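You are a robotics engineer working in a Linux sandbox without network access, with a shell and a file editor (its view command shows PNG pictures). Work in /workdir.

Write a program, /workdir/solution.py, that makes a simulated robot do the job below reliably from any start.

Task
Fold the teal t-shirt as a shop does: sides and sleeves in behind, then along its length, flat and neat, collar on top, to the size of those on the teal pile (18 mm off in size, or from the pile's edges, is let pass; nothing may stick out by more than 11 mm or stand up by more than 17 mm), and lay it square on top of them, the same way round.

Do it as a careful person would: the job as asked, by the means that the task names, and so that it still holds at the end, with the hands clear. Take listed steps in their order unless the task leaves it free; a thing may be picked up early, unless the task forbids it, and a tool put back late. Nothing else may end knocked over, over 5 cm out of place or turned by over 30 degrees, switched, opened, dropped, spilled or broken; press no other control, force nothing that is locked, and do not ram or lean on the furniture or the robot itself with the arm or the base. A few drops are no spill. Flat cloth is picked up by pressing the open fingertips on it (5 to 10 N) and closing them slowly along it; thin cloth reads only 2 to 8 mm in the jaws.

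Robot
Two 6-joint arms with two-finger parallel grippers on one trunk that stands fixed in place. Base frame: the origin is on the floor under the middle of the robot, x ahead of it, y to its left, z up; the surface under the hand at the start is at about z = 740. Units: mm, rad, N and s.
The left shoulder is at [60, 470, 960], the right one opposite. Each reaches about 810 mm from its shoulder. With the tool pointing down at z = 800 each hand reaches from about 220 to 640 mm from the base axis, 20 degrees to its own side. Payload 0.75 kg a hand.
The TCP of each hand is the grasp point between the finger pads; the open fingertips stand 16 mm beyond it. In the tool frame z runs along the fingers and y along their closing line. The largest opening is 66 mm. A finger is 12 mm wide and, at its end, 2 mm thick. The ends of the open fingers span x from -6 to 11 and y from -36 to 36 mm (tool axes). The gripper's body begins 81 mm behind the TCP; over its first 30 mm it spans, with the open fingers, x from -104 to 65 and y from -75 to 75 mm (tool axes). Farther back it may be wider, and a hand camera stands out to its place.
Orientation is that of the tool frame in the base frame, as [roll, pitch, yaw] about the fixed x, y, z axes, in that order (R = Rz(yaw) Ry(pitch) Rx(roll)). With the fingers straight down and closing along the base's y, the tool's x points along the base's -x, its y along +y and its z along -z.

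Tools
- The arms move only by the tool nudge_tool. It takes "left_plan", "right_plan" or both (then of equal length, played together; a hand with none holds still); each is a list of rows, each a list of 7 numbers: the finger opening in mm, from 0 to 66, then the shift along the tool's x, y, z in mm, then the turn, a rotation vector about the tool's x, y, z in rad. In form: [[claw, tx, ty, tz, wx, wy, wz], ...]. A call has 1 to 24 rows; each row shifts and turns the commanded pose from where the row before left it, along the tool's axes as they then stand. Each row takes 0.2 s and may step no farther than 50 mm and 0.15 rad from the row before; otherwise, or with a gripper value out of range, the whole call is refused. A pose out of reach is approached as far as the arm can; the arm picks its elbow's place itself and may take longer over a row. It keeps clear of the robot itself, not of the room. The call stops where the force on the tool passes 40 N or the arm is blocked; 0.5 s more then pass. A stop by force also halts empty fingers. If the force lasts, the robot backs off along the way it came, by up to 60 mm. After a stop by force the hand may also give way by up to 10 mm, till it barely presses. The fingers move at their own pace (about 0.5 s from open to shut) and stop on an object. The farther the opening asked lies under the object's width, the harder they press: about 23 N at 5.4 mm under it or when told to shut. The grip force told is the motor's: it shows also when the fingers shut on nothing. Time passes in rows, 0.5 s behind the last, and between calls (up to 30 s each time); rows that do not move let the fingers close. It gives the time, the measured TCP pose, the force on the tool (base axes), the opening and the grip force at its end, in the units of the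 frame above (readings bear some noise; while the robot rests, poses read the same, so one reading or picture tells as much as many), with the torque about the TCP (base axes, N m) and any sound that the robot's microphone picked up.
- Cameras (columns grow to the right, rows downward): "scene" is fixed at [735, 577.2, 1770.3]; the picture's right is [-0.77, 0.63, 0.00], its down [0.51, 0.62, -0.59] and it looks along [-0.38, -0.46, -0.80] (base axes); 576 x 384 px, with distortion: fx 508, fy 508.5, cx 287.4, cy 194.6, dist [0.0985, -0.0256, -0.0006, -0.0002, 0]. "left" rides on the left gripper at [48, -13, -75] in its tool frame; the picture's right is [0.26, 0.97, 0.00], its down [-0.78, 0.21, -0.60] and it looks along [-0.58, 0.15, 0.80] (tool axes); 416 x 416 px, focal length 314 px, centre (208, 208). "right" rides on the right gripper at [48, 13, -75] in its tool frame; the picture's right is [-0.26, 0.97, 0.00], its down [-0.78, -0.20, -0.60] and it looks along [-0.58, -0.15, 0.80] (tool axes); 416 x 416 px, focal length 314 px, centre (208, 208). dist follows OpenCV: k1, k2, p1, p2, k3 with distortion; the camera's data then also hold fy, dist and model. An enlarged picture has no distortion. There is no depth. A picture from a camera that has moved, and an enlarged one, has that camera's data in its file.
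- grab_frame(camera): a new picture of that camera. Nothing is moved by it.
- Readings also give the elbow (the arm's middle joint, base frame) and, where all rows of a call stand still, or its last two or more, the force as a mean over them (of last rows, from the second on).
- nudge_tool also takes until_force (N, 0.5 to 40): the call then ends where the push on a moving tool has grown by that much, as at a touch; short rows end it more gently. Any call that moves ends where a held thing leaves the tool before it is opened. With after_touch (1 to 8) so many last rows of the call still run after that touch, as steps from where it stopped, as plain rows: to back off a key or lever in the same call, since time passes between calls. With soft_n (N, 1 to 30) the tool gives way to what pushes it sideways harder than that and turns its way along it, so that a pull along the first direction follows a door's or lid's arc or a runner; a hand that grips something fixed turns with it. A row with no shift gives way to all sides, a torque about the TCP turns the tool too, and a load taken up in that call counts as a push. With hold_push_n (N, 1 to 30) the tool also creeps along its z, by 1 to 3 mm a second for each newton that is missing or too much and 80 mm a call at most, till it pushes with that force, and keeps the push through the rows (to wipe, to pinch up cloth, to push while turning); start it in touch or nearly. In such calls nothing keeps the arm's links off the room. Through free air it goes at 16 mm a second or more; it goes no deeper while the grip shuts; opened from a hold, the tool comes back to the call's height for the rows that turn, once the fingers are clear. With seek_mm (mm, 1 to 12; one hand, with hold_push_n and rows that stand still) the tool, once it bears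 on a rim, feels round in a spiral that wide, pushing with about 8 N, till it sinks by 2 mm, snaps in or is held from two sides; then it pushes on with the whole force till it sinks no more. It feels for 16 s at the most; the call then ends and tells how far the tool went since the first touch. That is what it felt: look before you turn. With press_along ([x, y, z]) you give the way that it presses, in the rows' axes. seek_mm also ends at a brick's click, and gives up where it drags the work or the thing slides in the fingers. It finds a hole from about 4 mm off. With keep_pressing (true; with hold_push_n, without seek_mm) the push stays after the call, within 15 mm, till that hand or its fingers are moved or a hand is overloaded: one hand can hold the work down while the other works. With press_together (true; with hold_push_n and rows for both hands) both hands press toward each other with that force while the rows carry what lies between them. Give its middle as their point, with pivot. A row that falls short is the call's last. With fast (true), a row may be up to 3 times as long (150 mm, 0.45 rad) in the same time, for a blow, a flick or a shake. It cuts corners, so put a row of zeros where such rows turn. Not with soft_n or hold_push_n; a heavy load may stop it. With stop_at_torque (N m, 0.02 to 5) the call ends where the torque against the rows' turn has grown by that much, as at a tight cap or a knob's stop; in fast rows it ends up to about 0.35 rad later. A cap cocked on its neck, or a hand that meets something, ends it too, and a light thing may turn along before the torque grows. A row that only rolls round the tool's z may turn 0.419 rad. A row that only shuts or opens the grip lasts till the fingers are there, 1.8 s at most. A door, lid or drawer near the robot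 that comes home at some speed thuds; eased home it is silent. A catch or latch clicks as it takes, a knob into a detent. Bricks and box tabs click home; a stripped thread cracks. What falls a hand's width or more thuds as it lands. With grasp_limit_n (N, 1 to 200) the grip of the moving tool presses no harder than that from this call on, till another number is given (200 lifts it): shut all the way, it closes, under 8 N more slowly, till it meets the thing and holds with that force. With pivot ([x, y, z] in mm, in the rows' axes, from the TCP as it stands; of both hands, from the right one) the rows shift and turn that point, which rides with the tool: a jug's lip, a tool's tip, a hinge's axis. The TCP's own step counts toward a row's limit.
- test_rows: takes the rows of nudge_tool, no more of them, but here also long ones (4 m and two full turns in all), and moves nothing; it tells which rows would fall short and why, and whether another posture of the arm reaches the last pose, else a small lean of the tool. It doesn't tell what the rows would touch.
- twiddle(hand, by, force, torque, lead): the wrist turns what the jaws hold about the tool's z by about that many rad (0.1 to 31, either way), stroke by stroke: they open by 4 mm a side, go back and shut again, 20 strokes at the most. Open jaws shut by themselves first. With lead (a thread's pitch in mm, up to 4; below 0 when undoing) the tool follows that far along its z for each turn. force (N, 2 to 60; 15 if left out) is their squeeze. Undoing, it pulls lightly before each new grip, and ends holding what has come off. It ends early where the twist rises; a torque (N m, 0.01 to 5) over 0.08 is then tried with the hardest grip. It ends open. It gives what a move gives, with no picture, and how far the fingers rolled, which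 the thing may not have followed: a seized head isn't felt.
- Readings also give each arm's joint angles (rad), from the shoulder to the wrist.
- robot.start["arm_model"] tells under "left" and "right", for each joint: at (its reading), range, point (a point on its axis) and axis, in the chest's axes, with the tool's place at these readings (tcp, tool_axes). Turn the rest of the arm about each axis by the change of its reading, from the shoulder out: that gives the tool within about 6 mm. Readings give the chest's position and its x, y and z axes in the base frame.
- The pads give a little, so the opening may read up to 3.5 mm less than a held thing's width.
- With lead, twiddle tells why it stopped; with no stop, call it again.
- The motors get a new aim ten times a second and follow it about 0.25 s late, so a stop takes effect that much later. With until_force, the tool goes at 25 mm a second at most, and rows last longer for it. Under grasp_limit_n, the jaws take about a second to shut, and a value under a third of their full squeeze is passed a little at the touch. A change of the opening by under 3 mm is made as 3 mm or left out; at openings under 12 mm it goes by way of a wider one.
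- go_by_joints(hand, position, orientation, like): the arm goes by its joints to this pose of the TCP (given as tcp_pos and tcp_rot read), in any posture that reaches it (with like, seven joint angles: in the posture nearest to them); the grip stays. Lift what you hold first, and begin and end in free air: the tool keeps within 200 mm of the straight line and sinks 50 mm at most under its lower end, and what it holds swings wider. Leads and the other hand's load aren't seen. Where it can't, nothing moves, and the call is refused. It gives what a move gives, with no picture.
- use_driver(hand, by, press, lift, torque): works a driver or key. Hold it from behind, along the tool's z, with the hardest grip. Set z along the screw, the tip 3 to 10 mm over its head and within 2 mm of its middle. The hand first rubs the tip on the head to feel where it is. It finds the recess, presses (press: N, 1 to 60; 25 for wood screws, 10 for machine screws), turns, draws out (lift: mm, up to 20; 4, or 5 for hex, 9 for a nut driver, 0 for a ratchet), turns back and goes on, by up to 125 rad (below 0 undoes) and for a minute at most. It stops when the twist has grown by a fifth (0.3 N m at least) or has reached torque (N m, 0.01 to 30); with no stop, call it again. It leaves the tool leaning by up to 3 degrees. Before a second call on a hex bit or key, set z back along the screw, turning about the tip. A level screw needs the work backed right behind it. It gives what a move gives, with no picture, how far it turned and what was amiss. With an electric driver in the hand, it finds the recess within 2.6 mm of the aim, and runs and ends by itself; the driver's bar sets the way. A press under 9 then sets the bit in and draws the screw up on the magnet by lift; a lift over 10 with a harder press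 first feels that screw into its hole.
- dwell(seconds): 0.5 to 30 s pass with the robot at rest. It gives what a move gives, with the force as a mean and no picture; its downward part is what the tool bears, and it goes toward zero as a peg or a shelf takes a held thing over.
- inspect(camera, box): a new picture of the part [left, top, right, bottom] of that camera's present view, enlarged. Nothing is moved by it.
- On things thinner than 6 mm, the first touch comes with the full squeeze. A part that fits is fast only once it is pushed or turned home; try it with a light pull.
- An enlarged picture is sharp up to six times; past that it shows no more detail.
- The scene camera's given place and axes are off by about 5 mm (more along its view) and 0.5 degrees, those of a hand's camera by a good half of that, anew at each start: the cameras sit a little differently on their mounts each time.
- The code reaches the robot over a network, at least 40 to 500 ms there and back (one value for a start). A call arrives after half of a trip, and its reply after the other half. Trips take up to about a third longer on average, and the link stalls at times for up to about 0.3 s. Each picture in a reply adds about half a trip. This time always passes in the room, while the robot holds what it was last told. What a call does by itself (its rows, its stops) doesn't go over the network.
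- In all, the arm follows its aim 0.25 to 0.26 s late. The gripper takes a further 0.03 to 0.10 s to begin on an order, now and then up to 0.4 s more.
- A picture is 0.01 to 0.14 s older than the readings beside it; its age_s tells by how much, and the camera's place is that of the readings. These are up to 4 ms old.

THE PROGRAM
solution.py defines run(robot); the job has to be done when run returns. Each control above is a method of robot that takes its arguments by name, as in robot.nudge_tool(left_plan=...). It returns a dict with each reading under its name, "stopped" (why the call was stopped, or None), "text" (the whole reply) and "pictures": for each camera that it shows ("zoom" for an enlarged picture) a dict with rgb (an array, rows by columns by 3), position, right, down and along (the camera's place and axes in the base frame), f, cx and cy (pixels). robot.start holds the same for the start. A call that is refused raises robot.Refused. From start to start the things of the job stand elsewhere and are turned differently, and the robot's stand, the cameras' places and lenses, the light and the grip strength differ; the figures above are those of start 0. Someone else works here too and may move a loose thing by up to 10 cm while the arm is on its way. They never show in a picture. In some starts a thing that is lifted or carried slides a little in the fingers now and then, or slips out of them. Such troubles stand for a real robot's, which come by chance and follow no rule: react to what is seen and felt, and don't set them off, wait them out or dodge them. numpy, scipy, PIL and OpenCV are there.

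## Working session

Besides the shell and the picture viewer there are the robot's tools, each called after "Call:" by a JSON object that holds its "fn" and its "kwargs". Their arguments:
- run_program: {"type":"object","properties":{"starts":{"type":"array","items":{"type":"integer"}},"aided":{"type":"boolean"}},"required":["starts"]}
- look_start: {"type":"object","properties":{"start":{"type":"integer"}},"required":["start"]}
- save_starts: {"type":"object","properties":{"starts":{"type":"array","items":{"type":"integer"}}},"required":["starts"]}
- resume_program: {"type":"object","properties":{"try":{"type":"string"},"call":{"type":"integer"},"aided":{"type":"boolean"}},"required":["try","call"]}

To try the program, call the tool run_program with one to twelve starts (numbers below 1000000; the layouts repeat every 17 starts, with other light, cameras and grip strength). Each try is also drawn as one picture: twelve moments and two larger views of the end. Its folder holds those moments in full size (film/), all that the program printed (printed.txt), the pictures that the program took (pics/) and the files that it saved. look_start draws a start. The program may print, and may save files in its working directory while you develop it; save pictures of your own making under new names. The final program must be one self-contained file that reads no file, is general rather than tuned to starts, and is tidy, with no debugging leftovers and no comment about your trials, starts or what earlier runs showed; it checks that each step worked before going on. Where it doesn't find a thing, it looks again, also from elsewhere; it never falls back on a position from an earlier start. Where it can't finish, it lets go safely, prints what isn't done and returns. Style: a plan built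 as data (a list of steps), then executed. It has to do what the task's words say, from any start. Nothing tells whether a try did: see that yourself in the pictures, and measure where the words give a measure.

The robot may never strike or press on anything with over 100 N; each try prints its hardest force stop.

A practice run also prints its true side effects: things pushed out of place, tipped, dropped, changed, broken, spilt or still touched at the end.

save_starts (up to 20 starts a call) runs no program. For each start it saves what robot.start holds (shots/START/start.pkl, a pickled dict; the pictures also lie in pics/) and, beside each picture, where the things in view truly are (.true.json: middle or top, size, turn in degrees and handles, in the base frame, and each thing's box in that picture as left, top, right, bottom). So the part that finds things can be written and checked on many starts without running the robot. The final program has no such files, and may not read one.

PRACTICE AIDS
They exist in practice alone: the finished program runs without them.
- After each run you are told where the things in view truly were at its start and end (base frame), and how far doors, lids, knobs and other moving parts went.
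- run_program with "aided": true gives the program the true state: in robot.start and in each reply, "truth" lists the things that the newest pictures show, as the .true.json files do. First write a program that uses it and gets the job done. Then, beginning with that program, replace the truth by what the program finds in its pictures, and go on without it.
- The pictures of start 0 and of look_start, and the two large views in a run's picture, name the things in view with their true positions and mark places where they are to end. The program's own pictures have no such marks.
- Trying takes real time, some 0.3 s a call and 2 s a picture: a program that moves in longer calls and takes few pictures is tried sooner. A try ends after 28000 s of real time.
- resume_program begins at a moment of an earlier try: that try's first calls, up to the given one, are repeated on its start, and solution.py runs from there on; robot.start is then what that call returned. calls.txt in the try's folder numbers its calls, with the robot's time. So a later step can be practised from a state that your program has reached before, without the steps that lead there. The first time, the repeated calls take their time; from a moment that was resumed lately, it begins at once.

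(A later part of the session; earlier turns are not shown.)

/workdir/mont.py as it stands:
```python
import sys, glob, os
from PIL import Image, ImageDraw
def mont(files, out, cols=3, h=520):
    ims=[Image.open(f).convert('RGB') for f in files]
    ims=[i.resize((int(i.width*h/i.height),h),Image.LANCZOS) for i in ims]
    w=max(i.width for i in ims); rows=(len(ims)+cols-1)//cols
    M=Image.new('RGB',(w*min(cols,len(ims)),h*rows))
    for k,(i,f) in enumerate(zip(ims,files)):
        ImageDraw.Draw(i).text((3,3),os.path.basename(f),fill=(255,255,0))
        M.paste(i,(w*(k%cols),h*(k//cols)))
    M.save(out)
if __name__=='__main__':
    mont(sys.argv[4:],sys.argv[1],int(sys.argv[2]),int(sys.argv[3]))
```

Call:
{"fn": "run_program", "kwargs": {"starts": [0,9,7,4,13], "aided": true}}

```text
start 0: the program ran to its end; ended at 107 s after 52 calls; force stops 0; side effects: none; picture: runs/009_start0/film.png
truly, at the start (base frame, mm): teal t-shirt middle [481.0, 137.0, 766.0], its own corners (two of the hem, then the upper outer ends) [[422.0, 136.0, 746.0], [464.0, 170.0, 742.0], [478.0, 102.0, 741.0], [534.0, 273.0, 747.0]], the middle of its top edge [533.0, 158.0, 742.0], 20% lying open; blue card box right side middle [433.0, 361.0, 741.0], turned to 0.0 degrees (shut 90.0, open 0.0); blue card box right front ear middle [331.0, 361.0, 741.0], turned to -0.0 degrees (shut 90.0, open 0.0); blue card box right back ear middle [532.0, 361.0, 741.0], turned to 0.0 degrees (shut 90.0, open 0.0); blue card box middle [433.0, 480.0, 741.0], turned -90.0 degrees; blue card box front wall middle [334.0, 480.0, 741.0], turned to -0.0 degrees (shut 90.0, open 0.0); blue card box wall top middle [308.0, 480.0, 741.0], turned to -0.0 degrees (shut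 90.0, open 0.0); blue card box inner wall middle [283.0, 480.0, 741.0], turned to 0.0 degrees (shut 90.0, open 0.0); blue card box back wall middle [532.0, 480.0, 741.0], turned to -0.0 degrees (shut 90.0, open 0.0); blue card box right lid wing middle [629.0, 371.0, 741.0], turned to 0.0 degrees (shut 90.0, open 0.0); blue card box left side middle [433.0, 599.0, 741.0], turned to 0.0 degrees (shut 90.0, open 0.0); blue card box lid middle [626.0, 480.0, 741.0], turned to 0.0 degrees (shut 90.0, open 0.0); blue card box left front ear middle [331.0, 599.0, 741.0], turned to -0.0 degrees (shut 90.0, open 0.0); blue card box left back ear middle [532.0, 599.0, 741.0], turned to 0.0 degrees (shut 90.0, open 0.0)
truly, at the end (base frame, mm): teal t-shirt middle [557.0, 61.0, 750.0], its own corners (two of the hem, then the upper outer ends) [[451.0, -146.0, 746.0], [700.0, -109.0, 744.0], [731.0, 184.0, 766.0], [306.0, 119.0, 741.0]], the middle of its top edge [557.0, 236.0, 742.0], 66% lying open
truly, parts that move: blue card box right side turns from 90 (shut) to 0 (open) degrees: 0 at the start, 0 to 0 on the way, 0 at the end; blue card box right front ear turns from 90 (shut) to 0 (open) degrees: -0 at the start, -0 to -0 on the way, -0 at the end; blue card box right back ear turns from 90 (shut) to 0 (open) degrees: 0 at the start, 0 to 0 on the way, 0 at the end; blue card box front wall turns from 90 (shut) to 0 (open) degrees: -0 at the start, -0 to -0 on the way, -0 at the end; blue card box wall top turns from 90 (shut) to 0 (open) degrees: -0 at the start, -0 to -0 on the way, -0 at the end; blue card box inner wall turns from 90 (shut) to 0 (open) degrees: 0 at the start, 0 to 0 on the way, 0 at the end; blue card box back wall turns from 90 (shut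) to 0 (open) degrees: -0 at the start, -0 to -0 on the way, -0 at the end; blue card box right lid wing turns from 90 (shut) to 0 (open) degrees: 0 at the start, 0 to 0 on the way, 0 at the end

start 9: the program crashed; ended at 38 s after 23 calls; force stops 0; side effects: none; picture: runs/009_start9/film.png
truly, at the start (base frame, mm): teal t-shirt middle [423.0, 118.0, 766.0], its own corners (two of the hem, then the upper outer ends) [[365.0, 104.0, 746.0], [399.0, 146.0, 742.0], [428.0, 83.0, 741.0], [446.0, 262.0, 747.0]], the middle of its top edge [469.0, 149.0, 742.0], 20% lying open; blue card box right front ear middle [331.0, 361.0, 741.0], turned to -0.0 degrees (shut 90.0, open 0.0); blue card box right side middle [433.0, 361.0, 741.0], turned to 0.0 degrees (shut 90.0, open 0.0); blue card box right back ear middle [532.0, 361.0, 741.0], turned to 0.0 degrees (shut 90.0, open 0.0); blue card box front wall middle [334.0, 480.0, 741.0], turned to -0.0 degrees (shut 90.0, open 0.0); blue card box wall top middle [308.0, 480.0, 741.0], turned to -0.0 degrees (shut 90.0, open 0.0); blue card box middle [433.0, 480.0, 741.0], turned -90.0 degrees; blue card box inner wall middle [283.0, 480.0, 741.0], turned to 0.0 degrees (shut 90.0, open 0.0); blue card box right lid wing middle [629.0, 371.0, 741.0], turned to 0.0 degrees (shut 90.0, open 0.0); blue card box back wall middle [532.0, 480.0, 741.0], turned to -0.0 degrees (shut 90.0, open 0.0)
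truly, at the end (base frame, mm): teal t-shirt middle [423.0, 118.0, 766.0], its own corners (two of the hem, then the upper outer ends) [[365.0, 104.0, 746.0], [399.0, 146.0, 742.0], [428.0, 83.0, 741.0], [446.0, 262.0, 747.0]], the middle of its top edge [469.0, 149.0, 742.0], 20% lying open; box leaflet middle [847.0, 480.0, 873.0], turned -90.0 degrees; blue card box lid flap middle [716.0, 480.0, 741.0], turned to 0.0 degrees (shut 90.0, open 0.0); blue card box left lid wing middle [629.0, 589.0, 741.0], turned to 0.0 degrees (shut 90.0, open 0.0); blue card box lid middle [626.0, 480.0, 741.0], turned to 0.0 degrees (shut 90.0, open 0.0); blue card box right lid wing middle [629.0, 371.0, 741.0], turned to 0.0 degrees (shut 90.0, open 0.0); blue card box back wall middle [532.0, 480.0, 741.0], turned to -0.0 degrees (shut 90.0, open 0.0); blue card box right back ear middle [532.0, 361.0, 741.0], turned to 0.0 degrees (shut 90.0, open 0.0); folded teal t-shirt middle [509.0, -528.0, 771.0], turned -95.0 degrees; blue card box middle [433.0, 480.0, 741.0], turned -90.0 degrees; folded teal t-shirt middle [518.0, -530.0, 750.0], turned -97.0 degrees; blue card box right side middle [433.0, 361.0, 741.0], turned to 0.0 degrees (shut 90.0, open 0.0)
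truly, parts that move: blue card box right front ear turns from 90 (shut) to 0 (open) degrees: -0 at the start, -0 to -0 on the way, -0 at the end; blue card box right side turns from 90 (shut) to 0 (open) degrees: 0 at the start, 0 to 0 on the way, 0 at the end; blue card box right back ear turns from 90 (shut) to 0 (open) degrees: 0 at the start, 0 to 0 on the way, 0 at the end; blue card box front wall turns from 90 (shut) to 0 (open) degrees: -0 at the start, -0 to -0 on the way, -0 at the end; blue card box wall top turns from 90 (shut) to 0 (open) degrees: -0 at the start, -0 to -0 on the way, -0 at the end; blue card box inner wall turns from 90 (shut) to 0 (open) degrees: 0 at the start, 0 to 0 on the way, 0 at the end; blue card box right lid wing turns from 90 (shut) to 0 (open) degrees: 0 at the start, 0 to 0 on the way, 0 at the end; blue card box back wall turns from 90 (shut) to 0 (open) degrees: -0 at the start, -0 to -0 on the way, -0 at the end
Traceback (most recent call last):
  File "solution.py", line 513, in run
    v=a.view('left'); tip,out=tip_of(shirt_in([v],tip),way(1.57)); draw([v],'m1.png',pts=[tip,t['own_corners'][3]])
                                     ~~~~~~~~^^^^^^^^^
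  File "solution.py", line 507, in shirt_in
    m=Map(views); return min(m.pieces(),key=lambda p:np.linalg.norm(MAP[p]-near,axis=1).min())
                         ~~~^^^^^^^^^^^^^^^^^^^^^^^^^^^^^^^^^^^^^^^^^^^^^^^^^^^^^^^^^^^^^^^^^^
ValueError: min() iterable argument is empty

start 7: the program ran to its end; ended at 118 s after 52 calls; force stops 0; side effects: none; picture: runs/009_start7/film.png
truly, at the start (base frame, mm): teal t-shirt middle [523.0, 88.0, 766.0], its own corners (two of the hem, then the upper outer ends) [[463.0, 86.0, 746.0], [504.0, 120.0, 742.0], [520.0, 53.0, 741.0], [573.0, 225.0, 747.0]], the middle of its top edge [574.0, 110.0, 742.0], 20% lying open; blue card box right front ear middle [332.0, 411.0, 741.0], turned to -0.0 degrees (shut 90.0, open 0.0); blue card box right side middle [433.0, 411.0, 741.0], turned to 0.0 degrees (shut 90.0, open 0.0); blue card box right back ear middle [532.0, 411.0, 741.0], turned to 0.0 degrees (shut 90.0, open 0.0); folded teal t-shirt middle [401.0, -412.0, 771.0], turned -104.0 degrees; blue card box front wall middle [334.0, 530.0, 741.0], turned to -0.0 degrees (shut 90.0, open 0.0); blue card box wall top middle [308.0, 530.0, 741.0], turned to -0.0 degrees (shut 90.0, open 0.0); blue card box inner wall middle [283.0, 530.0, 741.0], turned to 0.0 degrees (shut 90.0, open 0.0); folded teal t-shirt middle [411.0, -414.0, 750.0], turned -107.0 degrees; blue card box middle [433.0, 530.0, 741.0], turned -90.0 degrees
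truly, at the end (base frame, mm): teal t-shirt middle [560.0, 70.0, 749.0], its own corners (two of the hem, then the upper outer ends) [[482.0, -136.0, 742.0], [687.0, -137.0, 754.0], [725.0, 194.0, 766.0], [330.0, 163.0, 741.0]], the middle of its top edge [597.0, 242.0, 742.0], 68% lying open; folded teal t-shirt middle [401.0, -412.0, 771.0], turned -104.0 degrees
truly, parts that move: blue card box right front ear turns from 90 (shut) to 0 (open) degrees: -0 at the start, -0 to -0 on the way, -0 at the end; blue card box right side turns from 90 (shut) to 0 (open) degrees: 0 at the start, 0 to 0 on the way, 0 at the end; blue card box right back ear turns from 90 (shut) to 0 (open) degrees: 0 at the start, 0 to 0 on the way, 0 at the end; blue card box front wall turns from 90 (shut) to 0 (open) degrees: -0 at the start, -0 to -0 on the way, -0 at the end; blue card box wall top turns from 90 (shut) to 0 (open) degrees: -0 at the start, -0 to -0 on the way, -0 at the end; blue card box inner wall turns from 90 (shut) to 0 (open) degrees: 0 at the start, 0 to 0 on the way, 0 at the end; blue card box back wall turns from 90 (shut) to 0 (open) degrees: -0 at the start, -0 to -0 on the way, -0 at the end; blue card box right lid wing turns from 90 (shut) to 0 (open) degrees: 0 at the start, 0 to 0 on the way, 0 at the end

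start 4: the program crashed; ended at 110 s after 47 calls; force stops 0; side effects: merch tee is still touched; picture: runs/009_start4/film.png
truly, at the start (base frame, mm): teal t-shirt middle [352.0, -45.0, 766.0], its own corners (two of the hem, then the upper outer ends) [[296.0, -65.0, 746.0], [325.0, -20.0, 742.0], [360.0, -79.0, 741.0], [358.0, 101.0, 747.0]], the middle of its top edge [394.0, -9.0, 742.0], 21% lying open; blue card box right back ear middle [432.0, 261.0, 741.0], turned to 0.0 degrees (shut 90.0, open 0.0); blue card box right side middle [333.0, 261.0, 741.0], turned to 0.0 degrees (shut 90.0, open 0.0); blue card box right lid wing middle [529.0, 271.0, 741.0], turned to 0.0 degrees (shut 90.0, open 0.0); blue card box back wall middle [432.0, 380.0, 741.0], turned to -0.0 degrees (shut 90.0, open 0.0); blue card box middle [333.0, 380.0, 741.0], turned -90.0 degrees; blue card box lid middle [526.0, 380.0, 741.0], turned to 0.0 degrees (shut 90.0, open 0.0); blue card box lid flap middle [616.0, 380.0, 741.0], turned to 0.0 degrees (shut 90.0, open 0.0); box leaflet middle [747.0, 380.0, 873.0], turned -90.0 degrees
truly, at the end (base frame, mm): teal t-shirt middle [414.0, -241.0, 915.0], its own corners (two of the hem, then the upper outer ends) [[422.0, -173.0, 841.0], [393.0, -221.0, 1097.0], [351.0, -244.0, 854.0], [395.0, -273.0, 741.0]], the middle of its top edge [340.0, -284.0, 770.0], 10% lying open
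truly, parts that move: blue card box right back ear turns from 90 (shut) to 0 (open) degrees: 0 at the start, 0 to 0 on the way, 0 at the end; blue card box right side turns from 90 (shut) to 0 (open) degrees: 0 at the start, 0 to 0 on the way, 0 at the end; blue card box right lid wing turns from 90 (shut) to 0 (open) degrees: 0 at the start, 0 to 0 on the way, 0 at the end; blue card box back wall turns from 90 (shut) to 0 (open) degrees: -0 at the start, -0 to -0 on the way, -0 at the end; blue card box lid turns from 90 (shut) to 0 (open) degrees: 0 at the start, 0 to 0 on the way, 0 at the end; blue card box lid flap turns from 90 (shut) to 0 (open) degrees: 0 at the start, 0 to 0 on the way, 0 at the end; blue card box right front ear turns from 90 (shut) to 0 (open) degrees: -0 at the start, -0 to -0 on the way, -0 at the end; blue card box front wall turns from 90 (shut) to 0 (open) degrees: -0 at the start, -0 to -0 on the way, -0 at the end
Traceback (most recent call last):
  File "solution.py", line 530, in run
    a.move(rest=2,**path(dict(left=a.aim('left',200)+pose([0,60,0]),right=a.aim('right',80)+pose([-60,-40,0])),side(360,1310),side(250,1310)))
    ~~~~~~^^^^^^^^^^^^^^^^^^^^^^^^^^^^^^^^^^^^^^^^^^^^^^^^^^^^^^^^^^^^^^^^^^^^^^^^^^^^^^^^^^^^^^^^^^^^^^^^^^^^^^^^^^^^^^^^^^^^^^^^^^^^^^^^^^^^
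  File "solution.py", line 416, in move
    self.play({h: track[1:] + track[-1:] * rest for h, track in tracks.items()})
    ~~~~~~~~~^^^^^^^^^^^^^^^^^^^^^^^^^^^^^^^^^^^^^^^^^^^^^^^^^^^^^^^^^^^^^^^^^^^
  File "solution.py", line 400, in play
    raise Trouble(self.reading['stopped'] or 'a hand fell short of its aim')
<run_path>.Trouble: stopped in row 15 (left hand): the held thing left the tool; the commanded pose is now the measured one

start 13: the program ran to its end; ended at 101 s after 51 calls; force stops 0; side effects: none; picture: runs/009_start13/film.png
truly, at the start (base frame, mm): teal t-shirt middle [475.0, 42.0, 766.0], its own corners (two of the hem, then the upper outer ends) [[434.0, -2.0, 746.0], [439.0, 52.0, 742.0], [497.0, 15.0, 741.0], [414.0, 174.0, 747.0]], the middle of its top edge [495.0, 93.0, 742.0], 20% lying open; blue card box right front ear middle [282.0, 311.0, 741.0], turned to -0.0 degrees (shut 90.0, open 0.0); blue card box right side middle [383.0, 311.0, 741.0], turned to 0.0 degrees (shut 90.0, open 0.0); blue card box right back ear middle [482.0, 311.0, 741.0], turned to 0.0 degrees (shut 90.0, open 0.0); blue card box front wall middle [284.0, 430.0, 741.0], turned to -0.0 degrees (shut 90.0, open 0.0); blue card box middle [383.0, 430.0, 741.0], turned -90.0 degrees; blue card box wall top middle [258.0, 430.0, 741.0], turned to -0.0 degrees (shut 90.0, open 0.0); blue card box inner wall middle [233.0, 430.0, 741.0], turned to 0.0 degrees (shut 90.0, open 0.0); blue card box right lid wing middle [579.0, 321.0, 741.0], turned to 0.0 degrees (shut 90.0, open 0.0); blue card box back wall middle [483.0, 430.0, 741.0], turned to -0.0 degrees (shut 90.0, open 0.0)
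truly, at the end (base frame, mm): teal t-shirt middle [542.0, -36.0, 752.0], its own corners (two of the hem, then the upper outer ends) [[459.0, -232.0, 742.0], [603.0, -219.0, 764.0], [631.0, 107.0, 775.0], [297.0, 49.0, 742.0]], the middle of its top edge [554.0, 128.0, 742.0], 56% lying open; blue card box right back ear middle [482.0, 311.0, 741.0], turned to 0.0 degrees (shut 90.0, open 0.0); blue card box right side middle [383.0, 311.0, 741.0], turned to -0.0 degrees (shut 90.0, open 0.0)
truly, parts that move: blue card box right front ear turns from 90 (shut) to 0 (open) degrees: -0 at the start, -0 to -0 on the way, -0 at the end; blue card box right side turns from 90 (shut) to 0 (open) degrees: 0 at the start, 0 to 0 on the way, -0 at the end; blue card box right back ear turns from 90 (shut) to 0 (open) degrees: 0 at the start, 0 to 0 on the way, 0 at the end; blue card box front wall turns from 90 (shut) to 0 (open) degrees: -0 at the start, -0 to -0 on the way, -0 at the end; blue card box wall top turns from 90 (shut) to 0 (open) degrees: -0 at the start, -0 to -0 on the way, 0 at the end; blue card box inner wall turns from 90 (shut) to 0 (open) degrees: 0 at the start, 0 to 0 on the way, 0 at the end; blue card box right lid wing turns from 90 (shut) to 0 (open) degrees: 0 at the start, 0 to 0 on the way, 0 at the end; blue card box back wall turns from 90 (shut) to 0 (open) degrees: -0 at the start, -0 to -0 on the way, -0 at the end
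```

```bash
cd /workdir; cat > /tmp/g.py <<'EOF'
import sys,cv2,numpy as np,os
run=sys.argv[1]; starts=sys.argv[2].split(','); names=sys.argv[3].split(','); H=int(sys.argv[4]) if len(sys.argv)>4 else 300
rows=[]
for s in starts:
    row=[]
    for n in names:
        im=cv2.imread(f'/workdir/runs/{run}_start{s}/{n}.png')
        if im is None: continue
        if im.shape[:2]==(420,760): im=im[70:390,90:500]
        im=cv2.resize(im,(im.shape[1]*H//im.shape[0],H),interpolation=cv2.INTER_AREA); cv2.putText(im,f'{s} {n}',(3,12),0,0.45,(0,255,255)); row.append(im)
    if row: rows.append(np.hstack(row))
cols=int(sys.argv[5]) if len(sys.argv)>5 else 1
W=max(r.shape[1] for r in rows); rows=[np.pad(r,((0,0),(0,W-r.shape[1]),(0,0))) for r in rows]
while len(rows)%cols: rows.append(rows[0]*0)
cv2.imwrite('/tmp/a.png',np.vstack([np.hstack(rows[k:k+cols]) for k in range(0,len(rows),cols)]))
EOF
cp /tmp/g.py g.py; python3 g.py 009 0,7,4,13,9 m1,m2,m3,m4,m0 240; grep -h calib runs/009_start*/log.txt
```

```text
  calib 338 320 [-2.1  0.2 -0.5  5.4  2.1  2.3] [ 0.1 -0.4  0.3 -0.8  2.7 -1.2]
  calib 544 495 [-2.1  0.4 -0.5  5.4  2.   2.4] [ 0.2 -0.3  0.2 -0.8  2.7 -1.2]
  calib 366 319 [-0.6  0.1 -0.5  0.7 -0.8  3.4] [-0.3 -0.1  0.4 -0.2 -1.4 -3.5]
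  calib 504 452 [-0.7  0.1 -0.6  0.7 -0.8  3.4] [-0.3 -0.2  0.5 -0.2 -1.5 -3.5]
  calib 414 377 [-1.2 -0.1  0.3  3.5 -0.3 -0.8] [ 0.5  0.3  0.1 -0.6 -1.2  2.1]
  calib 565 522 [-0.9 -0.1  0.4  3.6 -0.4 -0.8] [ 0.4  0.2  0.1 -0.6 -1.2  2.1]
  calib 293 261 [-0.5  0.4 -0.1 -0.2 -0.6 -2.9] [-1.7  0.1  0.2  3.6  2.1 -2.3]
  calib 421 356 [-0.4  0.3  0.1 -0.2 -0.7 -2.9] [-1.7 -0.   0.4  3.6  2.  -2.3]
  calib 389 340 [ 0.8 -0.2 -0.  -2.6  0.3 -1. ] [-1.9  0.1 -0.   5.2 -0.1 -0.9]
  calib 608 567 [ 0.9 -0.  -0.1 -2.6  0.3 -1. ] [-1.8  0.1 -0.1  5.2 -0.  -0.9][ WARN:0@0.107] global loadsave.cpp:275 findDecoder imread_('/workdir/runs/009_start4/m4.png'): can't open/read file: check file path/integrity
[ WARN:0@0.154] global loadsave.cpp:275 findDecoder imread_('/workdir/runs/009_start9/m1.png'): can't open/read file: check file path/integrity
[ WARN:0@0.154] global loadsave.cpp:275 findDecoder imread_('/workdir/runs/009_start9/m2.png'): can't open/read file: check file path/integrity
[ WARN:0@0.154] global loadsave.cpp:275 findDecoder imread_('/workdir/runs/009_start9/m3.png'): can't open/read file: check file path/integrity
[ WARN:0@0.154] global loadsave.cpp:275 findDecoder imread_('/workdir/runs/009_start9/m4.png'): can't open/read file: check file path/integrity
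```

View /tmp/a.png

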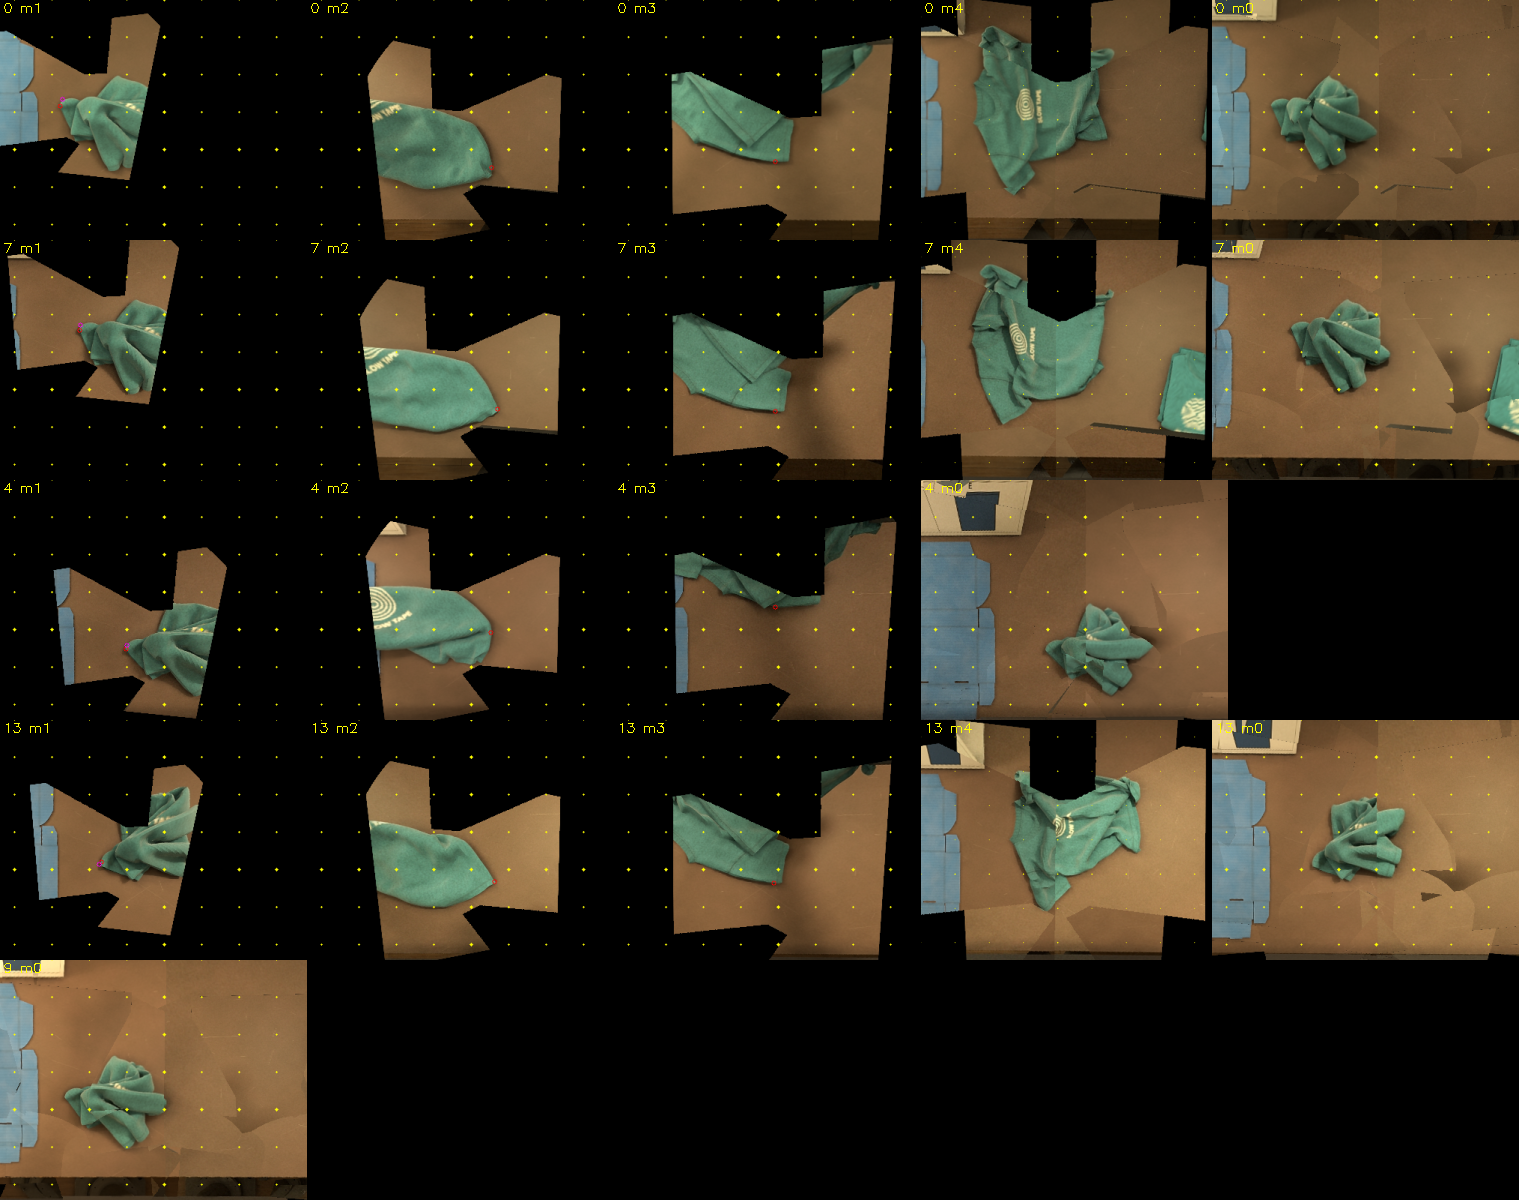

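```bash
cd /workdir && python3 g.py 009 0,7 m4 700 2; cut -c1-230 runs/009_start0/log.txt | tail -42; ls runs/009_start0/film runs/009_start0/pics | grep -v json | tr '\n' ' '
```

```text
  view 13 right
  calib 338 320 [-2.1  0.2 -0.5  5.4  2.1  2.3] [ 0.1 -0.4  0.3 -0.8  2.7 -1.2]
{'left': 171, 'right': 154}
  calib 544 495 [-2.1  0.4 -0.5  5.4  2.   2.4] [ 0.2 -0.3  0.2 -0.8  2.7 -1.2]
{'left': 330, 'right': 215}
 t 28.3   | l [468. 301. 933.] [ 0.15 -0.82  1.22] err [-6. -6. -1.] Fz -0.1 gap 66.0 | r [ 384. -277. 1032.] [ 0.05  1.22 -1.23] err [-3.  0.  5.] Fz 0.6 gap 66.0
  view 14 left
TAKE left [516. 277.] [0.26 0.97] 0
 t 34.0   | l [506. 264. 872.] [ 0.01 -0.07 -1.58] err [-2.  2.  1.] Fz 0.0 gap 43.9
 t 35.0   | l [510. 259. 866.] [-0.01 -0.   -1.82] err [-1.  1.  0.] Fz -0.3 gap 43.9
 t 36.4   | l [515. 256. 775.] [ 0.01 -0.   -1.83] err [ 5. -2.  3.] Fz 0.8 gap 43.9
 t 40.2   | l [513. 257. 758.] [ 0.01 -0.01 -1.84] err [ 7. -2.  2.] Fz 8.1 gap 3.4
   pinch miss [ 2.19 -0.97  1.65  0.01 -0.01 -0.  ]
 t 45.7   | l [ 387.  -76. 1352.] [ 0.78 -1.29 -1.04] err [  7.  -7. -13.] Fz -0.5 gap 3.4
 t 46.7   | l [ 387.  -76. 1353.] [ 0.78 -1.29 -1.04] err [  7.  -7. -12.] Fz -0.6 gap 3.4
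 t 52.2   | l [ 392.  229. 1100.] [ 0.31 -0.22 -0.63] err [ 2.  0. -2.] Fz 0.9 gap 3.4 | r [ 381. -188. 1002.] [ 0.04  1.13 -1.27] err [-2. -2.  3.] Fz 0.4 gap 66.0
 t 53.8   | l [394. 368. 963.] [ 0.38 -0.12 -0.29] err [ 4. -2.  3.] Fz -0.7 gap 3.4 | r [ 376. -112.  978.] [ 0.06  0.95 -1.27] err [-2. -3.  2.] Fz 0.1 gap 66.0
  view 15 right
  TRUTH {'centre': [425.0, 187.0, 787.0], 'corners': [[334.0, -50.0, 756.0], [443.0, -31.0, 746.0], [473.0, 322.0, 783.0], [381.0, 372.0, 948.0]], 'top_z': 964.0, 'own_corners': [[443.0, 116.0, 766.0], [340.0, -42.0, 742.0], [442.
TAKE right [352. -54.] [-0.19 -0.98] 0
 t 59.5   | r [357. -32. 869.] [0.   0.   1.36] err [ 0. -4.  3.] Fz -0.1 gap 43.9
 t 60.9   | r [361. -29. 779.] [0.01 0.01 1.37] err [ 4. -1.  7.] Fz 1.4 gap 43.9
 t 64.5   | r [355. -25. 761.] [0.   0.   1.38] err [2. 3. 9.] Fz 6.2 gap 2.1
   pinch miss [-1.52  3.2   5.25  0.    0.    0.01]
 t 68.4   | l [ 290.  360. 1172.] [ 0.37 -0.17 -0.45] err [-0.  0.  2.] Fz 2.1 gap 3.4 | r [ 290. -134. 1169.] [0.22 0.32 0.98] err [ 0. -4. -1.] Fz 1.6 gap 2.1
  TRUTH {'centre': [314.0, 114.0, 1029.0], 'corners': [[278.0, 366.0, 1157.0], [273.0, -135.0, 1126.0], [298.0, -146.0, 1147.0], [324.0, 351.0, 1153.0]], 'top_z': 1173.0, 'own_corners': [[280.0, 63.0, 911.0], [276.0, -134.0, 1116.
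 t 71.8   | l [586. 356. 870.] [ 0.38 -0.08 -0.22] err [-4. -5. -0.] Fz -0.1 gap 3.4 | r [ 583. -127.  868.] [0.33 0.22 0.58] err [-7.  3. -2.] Fz -0.3 gap 2.1
 t 76.9   | l [ 346.  123. 1042.] [ 0.04 -0.9   1.27] err [ 2.  2. -3.] Fz -0.5 gap 66.0
  view 16 left
  TRUTH {'centre': [553.0, 111.0, 756.0], 'corners': [[376.0, -21.0, 748.0], [600.0, -126.0, 844.0], [651.0, 353.0, 745.0], [496.0, 307.0, 742.0]], 'top_z': 857.0, 'own_corners': [[424.0, 67.0, 750.0], [558.0, -124.0, 820.0], [381
TAKE left [369.   7.] [-1.   -0.07] 0
 t 80.6   | l [390.  13. 866.] [-0.    0.01  0.08] err [ 1.  5. -0.] Fz -0.7 gap 43.9
 t 82.0   | l [393.   9. 778.] [0.01 0.   0.08] err [5. 0. 6.] Fz 1.0 gap 43.9
 t 90.6   | l [393.   7. 759.] [ 0.01 -0.01  0.07] err [ 9. -1.  6.] Fz 8.8 gap 6.2
   pinch miss [ 4.01 -1.69  3.06  0.01 -0.01 -0.  ]
 t 95.4   | l [ 253.  187. 1310.] [ 0.22 -0.32 -0.98] err [ 3. -3. -0.] Fz 2.5 gap 3.1 | r [ 248. -153. 1220.] [0.2  0.34 1.03] err [-2. -3. -0.] Fz 2.0 gap 2.1
  TRUTH {'centre': [266.0, 57.0, 1075.0], 'corners': [[257.0, 218.0, 1024.0], [235.0, -152.0, 1208.0], [337.0, -148.0, 941.0], [306.0, 246.0, 1115.0]], 'top_z': 1305.0, 'own_corners': [[313.0, -153.0, 944.0], [243.0, -134.0, 1209.
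 t 100.6   | l [724. 184. 781.] [ 0.67 -0.29 -0.41] err [-1. -7.  6.] Fz 1.3 gap 3.1 | r [ 623. -146.  776.] [0.34 0.21 0.52] err [-7.  4.  1.] Fz 1.0 gap 2.1
 t 106.1   | l [ 438.  205. 1166.] [ 0.02 -0.87  1.28] err [ 3.  1. -8.] Fz -2.4 gap 66.0 | r [ 434. -200. 1163.] [ 0.03  0.83 -1.28] err [ -0.  -2. -10.] Fz -0.3 gap 66.0
  view 17 left
  view 18 right
  TRUTH {'centre': [557.0, 61.0, 750.0], 'corners': [[311.0, 146.0, 750.0], [451.0, -146.0, 746.0], [697.0, -131.0, 768.0], [745.0, 209.0, 755.0]], 'top_z': 786.0, 'own_corners': [[451.0, -146.0, 746.0], [700.0, -109.0, 744.0], [7
runs/009_start0/film: 00_0s.png 01_10s.png 02_28s.png 03_34s.png 04_46s.png 05_54s.png 06_65s.png 07_77s.png 08_91s.png 09_96s.png 10_106s.png 11_107s.png  runs/009_start0/pics: 000_left.png 000_right.png 000_scene.png 002_left.png 004_right.png 007_left.png 008_right.png 010_left.png 011_right.png 013_left.png 014_right.png 017_left.png 018_right.png 020_left.png 021_right.png 023_left.png 024_right.png 027_left.png 040_right.png 041_scene.png 048_scene.png 052_left.png 053_scene.png 059_scene.png 064_left.png 065_right.png 066_scene.png 
```

View /tmp/a.png

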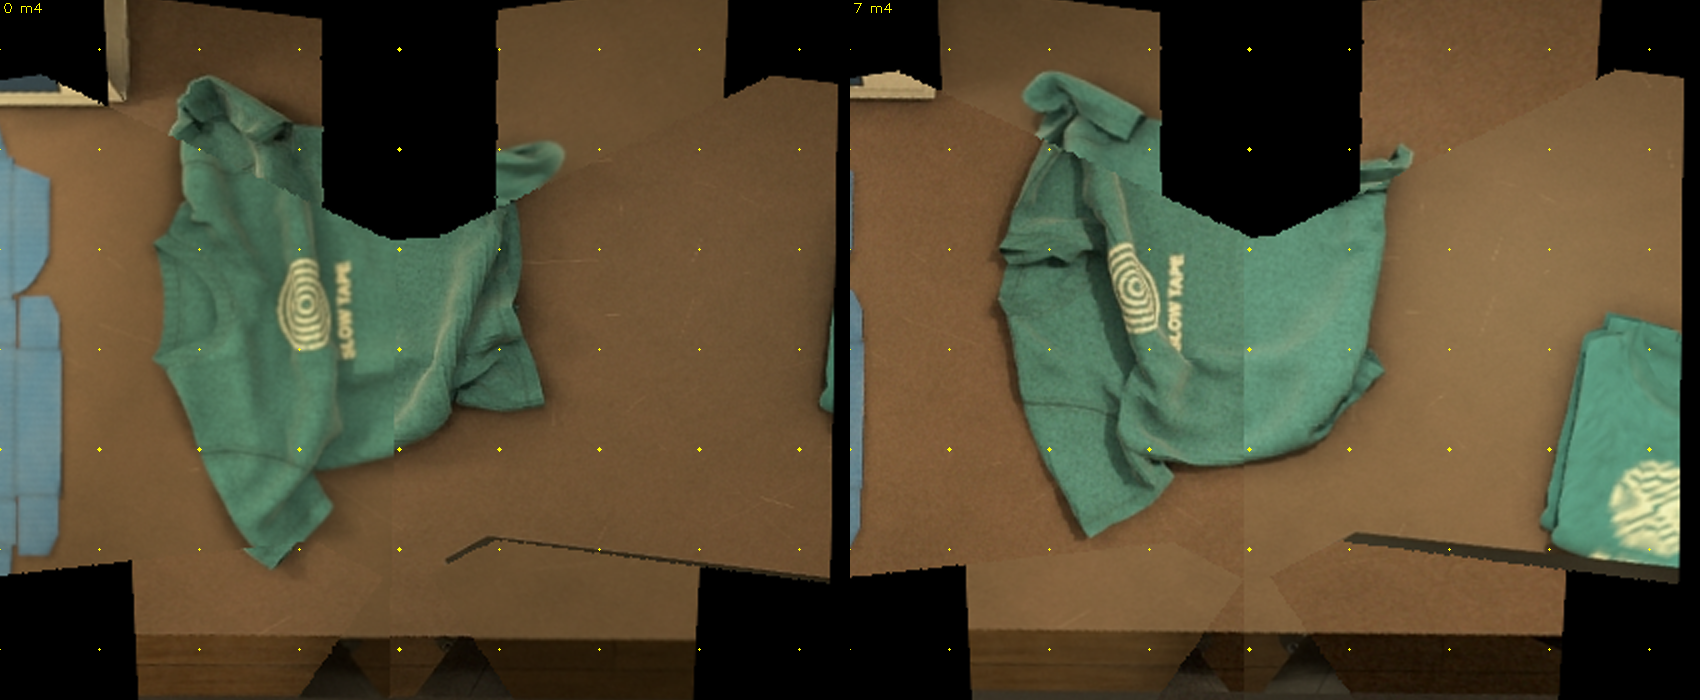

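```bash
cd /workdir && python3 mont.py /tmp/a.png 3 340 runs/009_start{0,7,13}/film/09_*.png runs/009_start4/film/{06,07,09}_*.png; grep -A30 "view 15" runs/009_start4/log.txt | cut -c1-330 | grep -v "^  view"
```

```text
  TRUTH {'centre': [417.0, 174.0, 787.0], 'corners': [[313.0, -27.0, 742.0], [415.0, -56.0, 757.0], [471.0, 305.0, 813.0], [373.0, 374.0, 945.0]], 'top_z': 960.0, 'own_corners': [[444.0, 115.0, 758.0], [319.0, -18.0, 742.0], [431.0, 64.0, 741.0], [377.0, 373.0, 949.0]], 'lies_open': 0.33, 'neck': [397.0, 271.0, 745.0]}
TAKE right [391. -53.] [ 0.06 -1.  ] 0
 t 66.2   | r [390. -32. 871.] [0.   0.03 1.5 ] err [ 1. -2.  0.] Fz -0.5 gap 44.0
 t 67.2   | r [391. -30. 867.] [-0.   -0.    1.61] err [ 2. -3.  1.] Fz -0.6 gap 44.0
 t 68.8   | r [393. -26. 777.] [0.   0.   1.62] err [3. 0. 5.] Fz 1.2 gap 44.0
 t 77.2   | r [393. -26. 758.] [0.02 0.01 1.63] err [7. 1. 4.] Fz 8.0 gap 7.0
   pinch miss [3.51 1.12 1.5  0.02 0.01 0.  ]
 t 81.3   | l [ 288.  361. 1172.] [ 0.36 -0.19 -0.45] err [-2.  1.  2.] Fz 2.3 gap 3.2 | r [ 289. -127. 1167.] [0.22 0.32 0.98] err [-1.  3. -3.] Fz 1.3 gap 6.2
  TRUTH {'centre': [309.0, 81.0, 1069.0], 'corners': [[272.0, 365.0, 1157.0], [273.0, -151.0, 1144.0], [300.0, -139.0, 1132.0], [314.0, 350.0, 1147.0]], 'top_z': 1173.0, 'own_corners': [[287.0, 59.0, 920.0], [297.0, -115.0, 1111.0], [343.0, -65.0, 892.0], [275.0, 364.0, 1160.0]], 'lies_open': 0.17, 'neck': [316.0, 204.0, 957.0]}
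 t 85.1   | l [583. 350. 870.] [ 0.38 -0.1  -0.22] err [ -7. -10.   0.] Fz 1.1 gap 3.4 | r [ 584. -126.  869.] [0.32 0.22 0.59] err [-6.  4. -1.] Fz -0.7 gap 6.2
 t 90.3   | l [ 346.  121. 1044.] [ 0.03 -0.91  1.28] err [ 2.  1. -1.] Fz 0.7 gap 66.0
  TRUTH {'centre': [580.0, 49.0, 767.0], 'corners': [[466.0, -100.0, 752.0], [617.0, -140.0, 801.0], [651.0, 280.0, 749.0], [567.0, 320.0, 747.0]], 'top_z': 876.0, 'own_corners': [[456.0, 38.0, 750.0], [597.0, -128.0, 816.0], [479.0, -82.0, 741.0], [576.0, 321.0, 751.0]], 'lies_open': 0.38, 'neck': [527.0, 177.0, 742.0]}
TAKE left [460.   9.] [-1.    0.02] 0
 t 94.9   | l [477.   9. 867.] [ 0.26 -0.02 -0.01] err [1. 1. 1.] Fz -0.9 gap 44.0
 t 96.5   | l [478.   7. 779.] [ 0.26 -0.01 -0.02] err [ 2. -2.  7.] Fz 0.9 gap 44.0
 t 105.2   | l [481.   7. 764.] [ 0.27 -0.01 -0.02] err [ 8. -3. 13.] Fz 7.6 gap 6.6
   pinch miss [ 5.28 -1.34  8.61  0.02 -0.01 -0.  ]
 t 109.7 stopped in row 15 (left hand): the held thing left the tool; the commanded pose is now the measured one SHORT | l [ 388.   84. 1222.] [ 0.37 -0.38 -0.7 ] err [ 3. -2. -9.] Fz -3.3 gap 0.0 | r [ 399. -234. 1151.] [0.3  0.21 0.61] err [ 1. -2. -9.] Fz -1.4 gap 4.8
```

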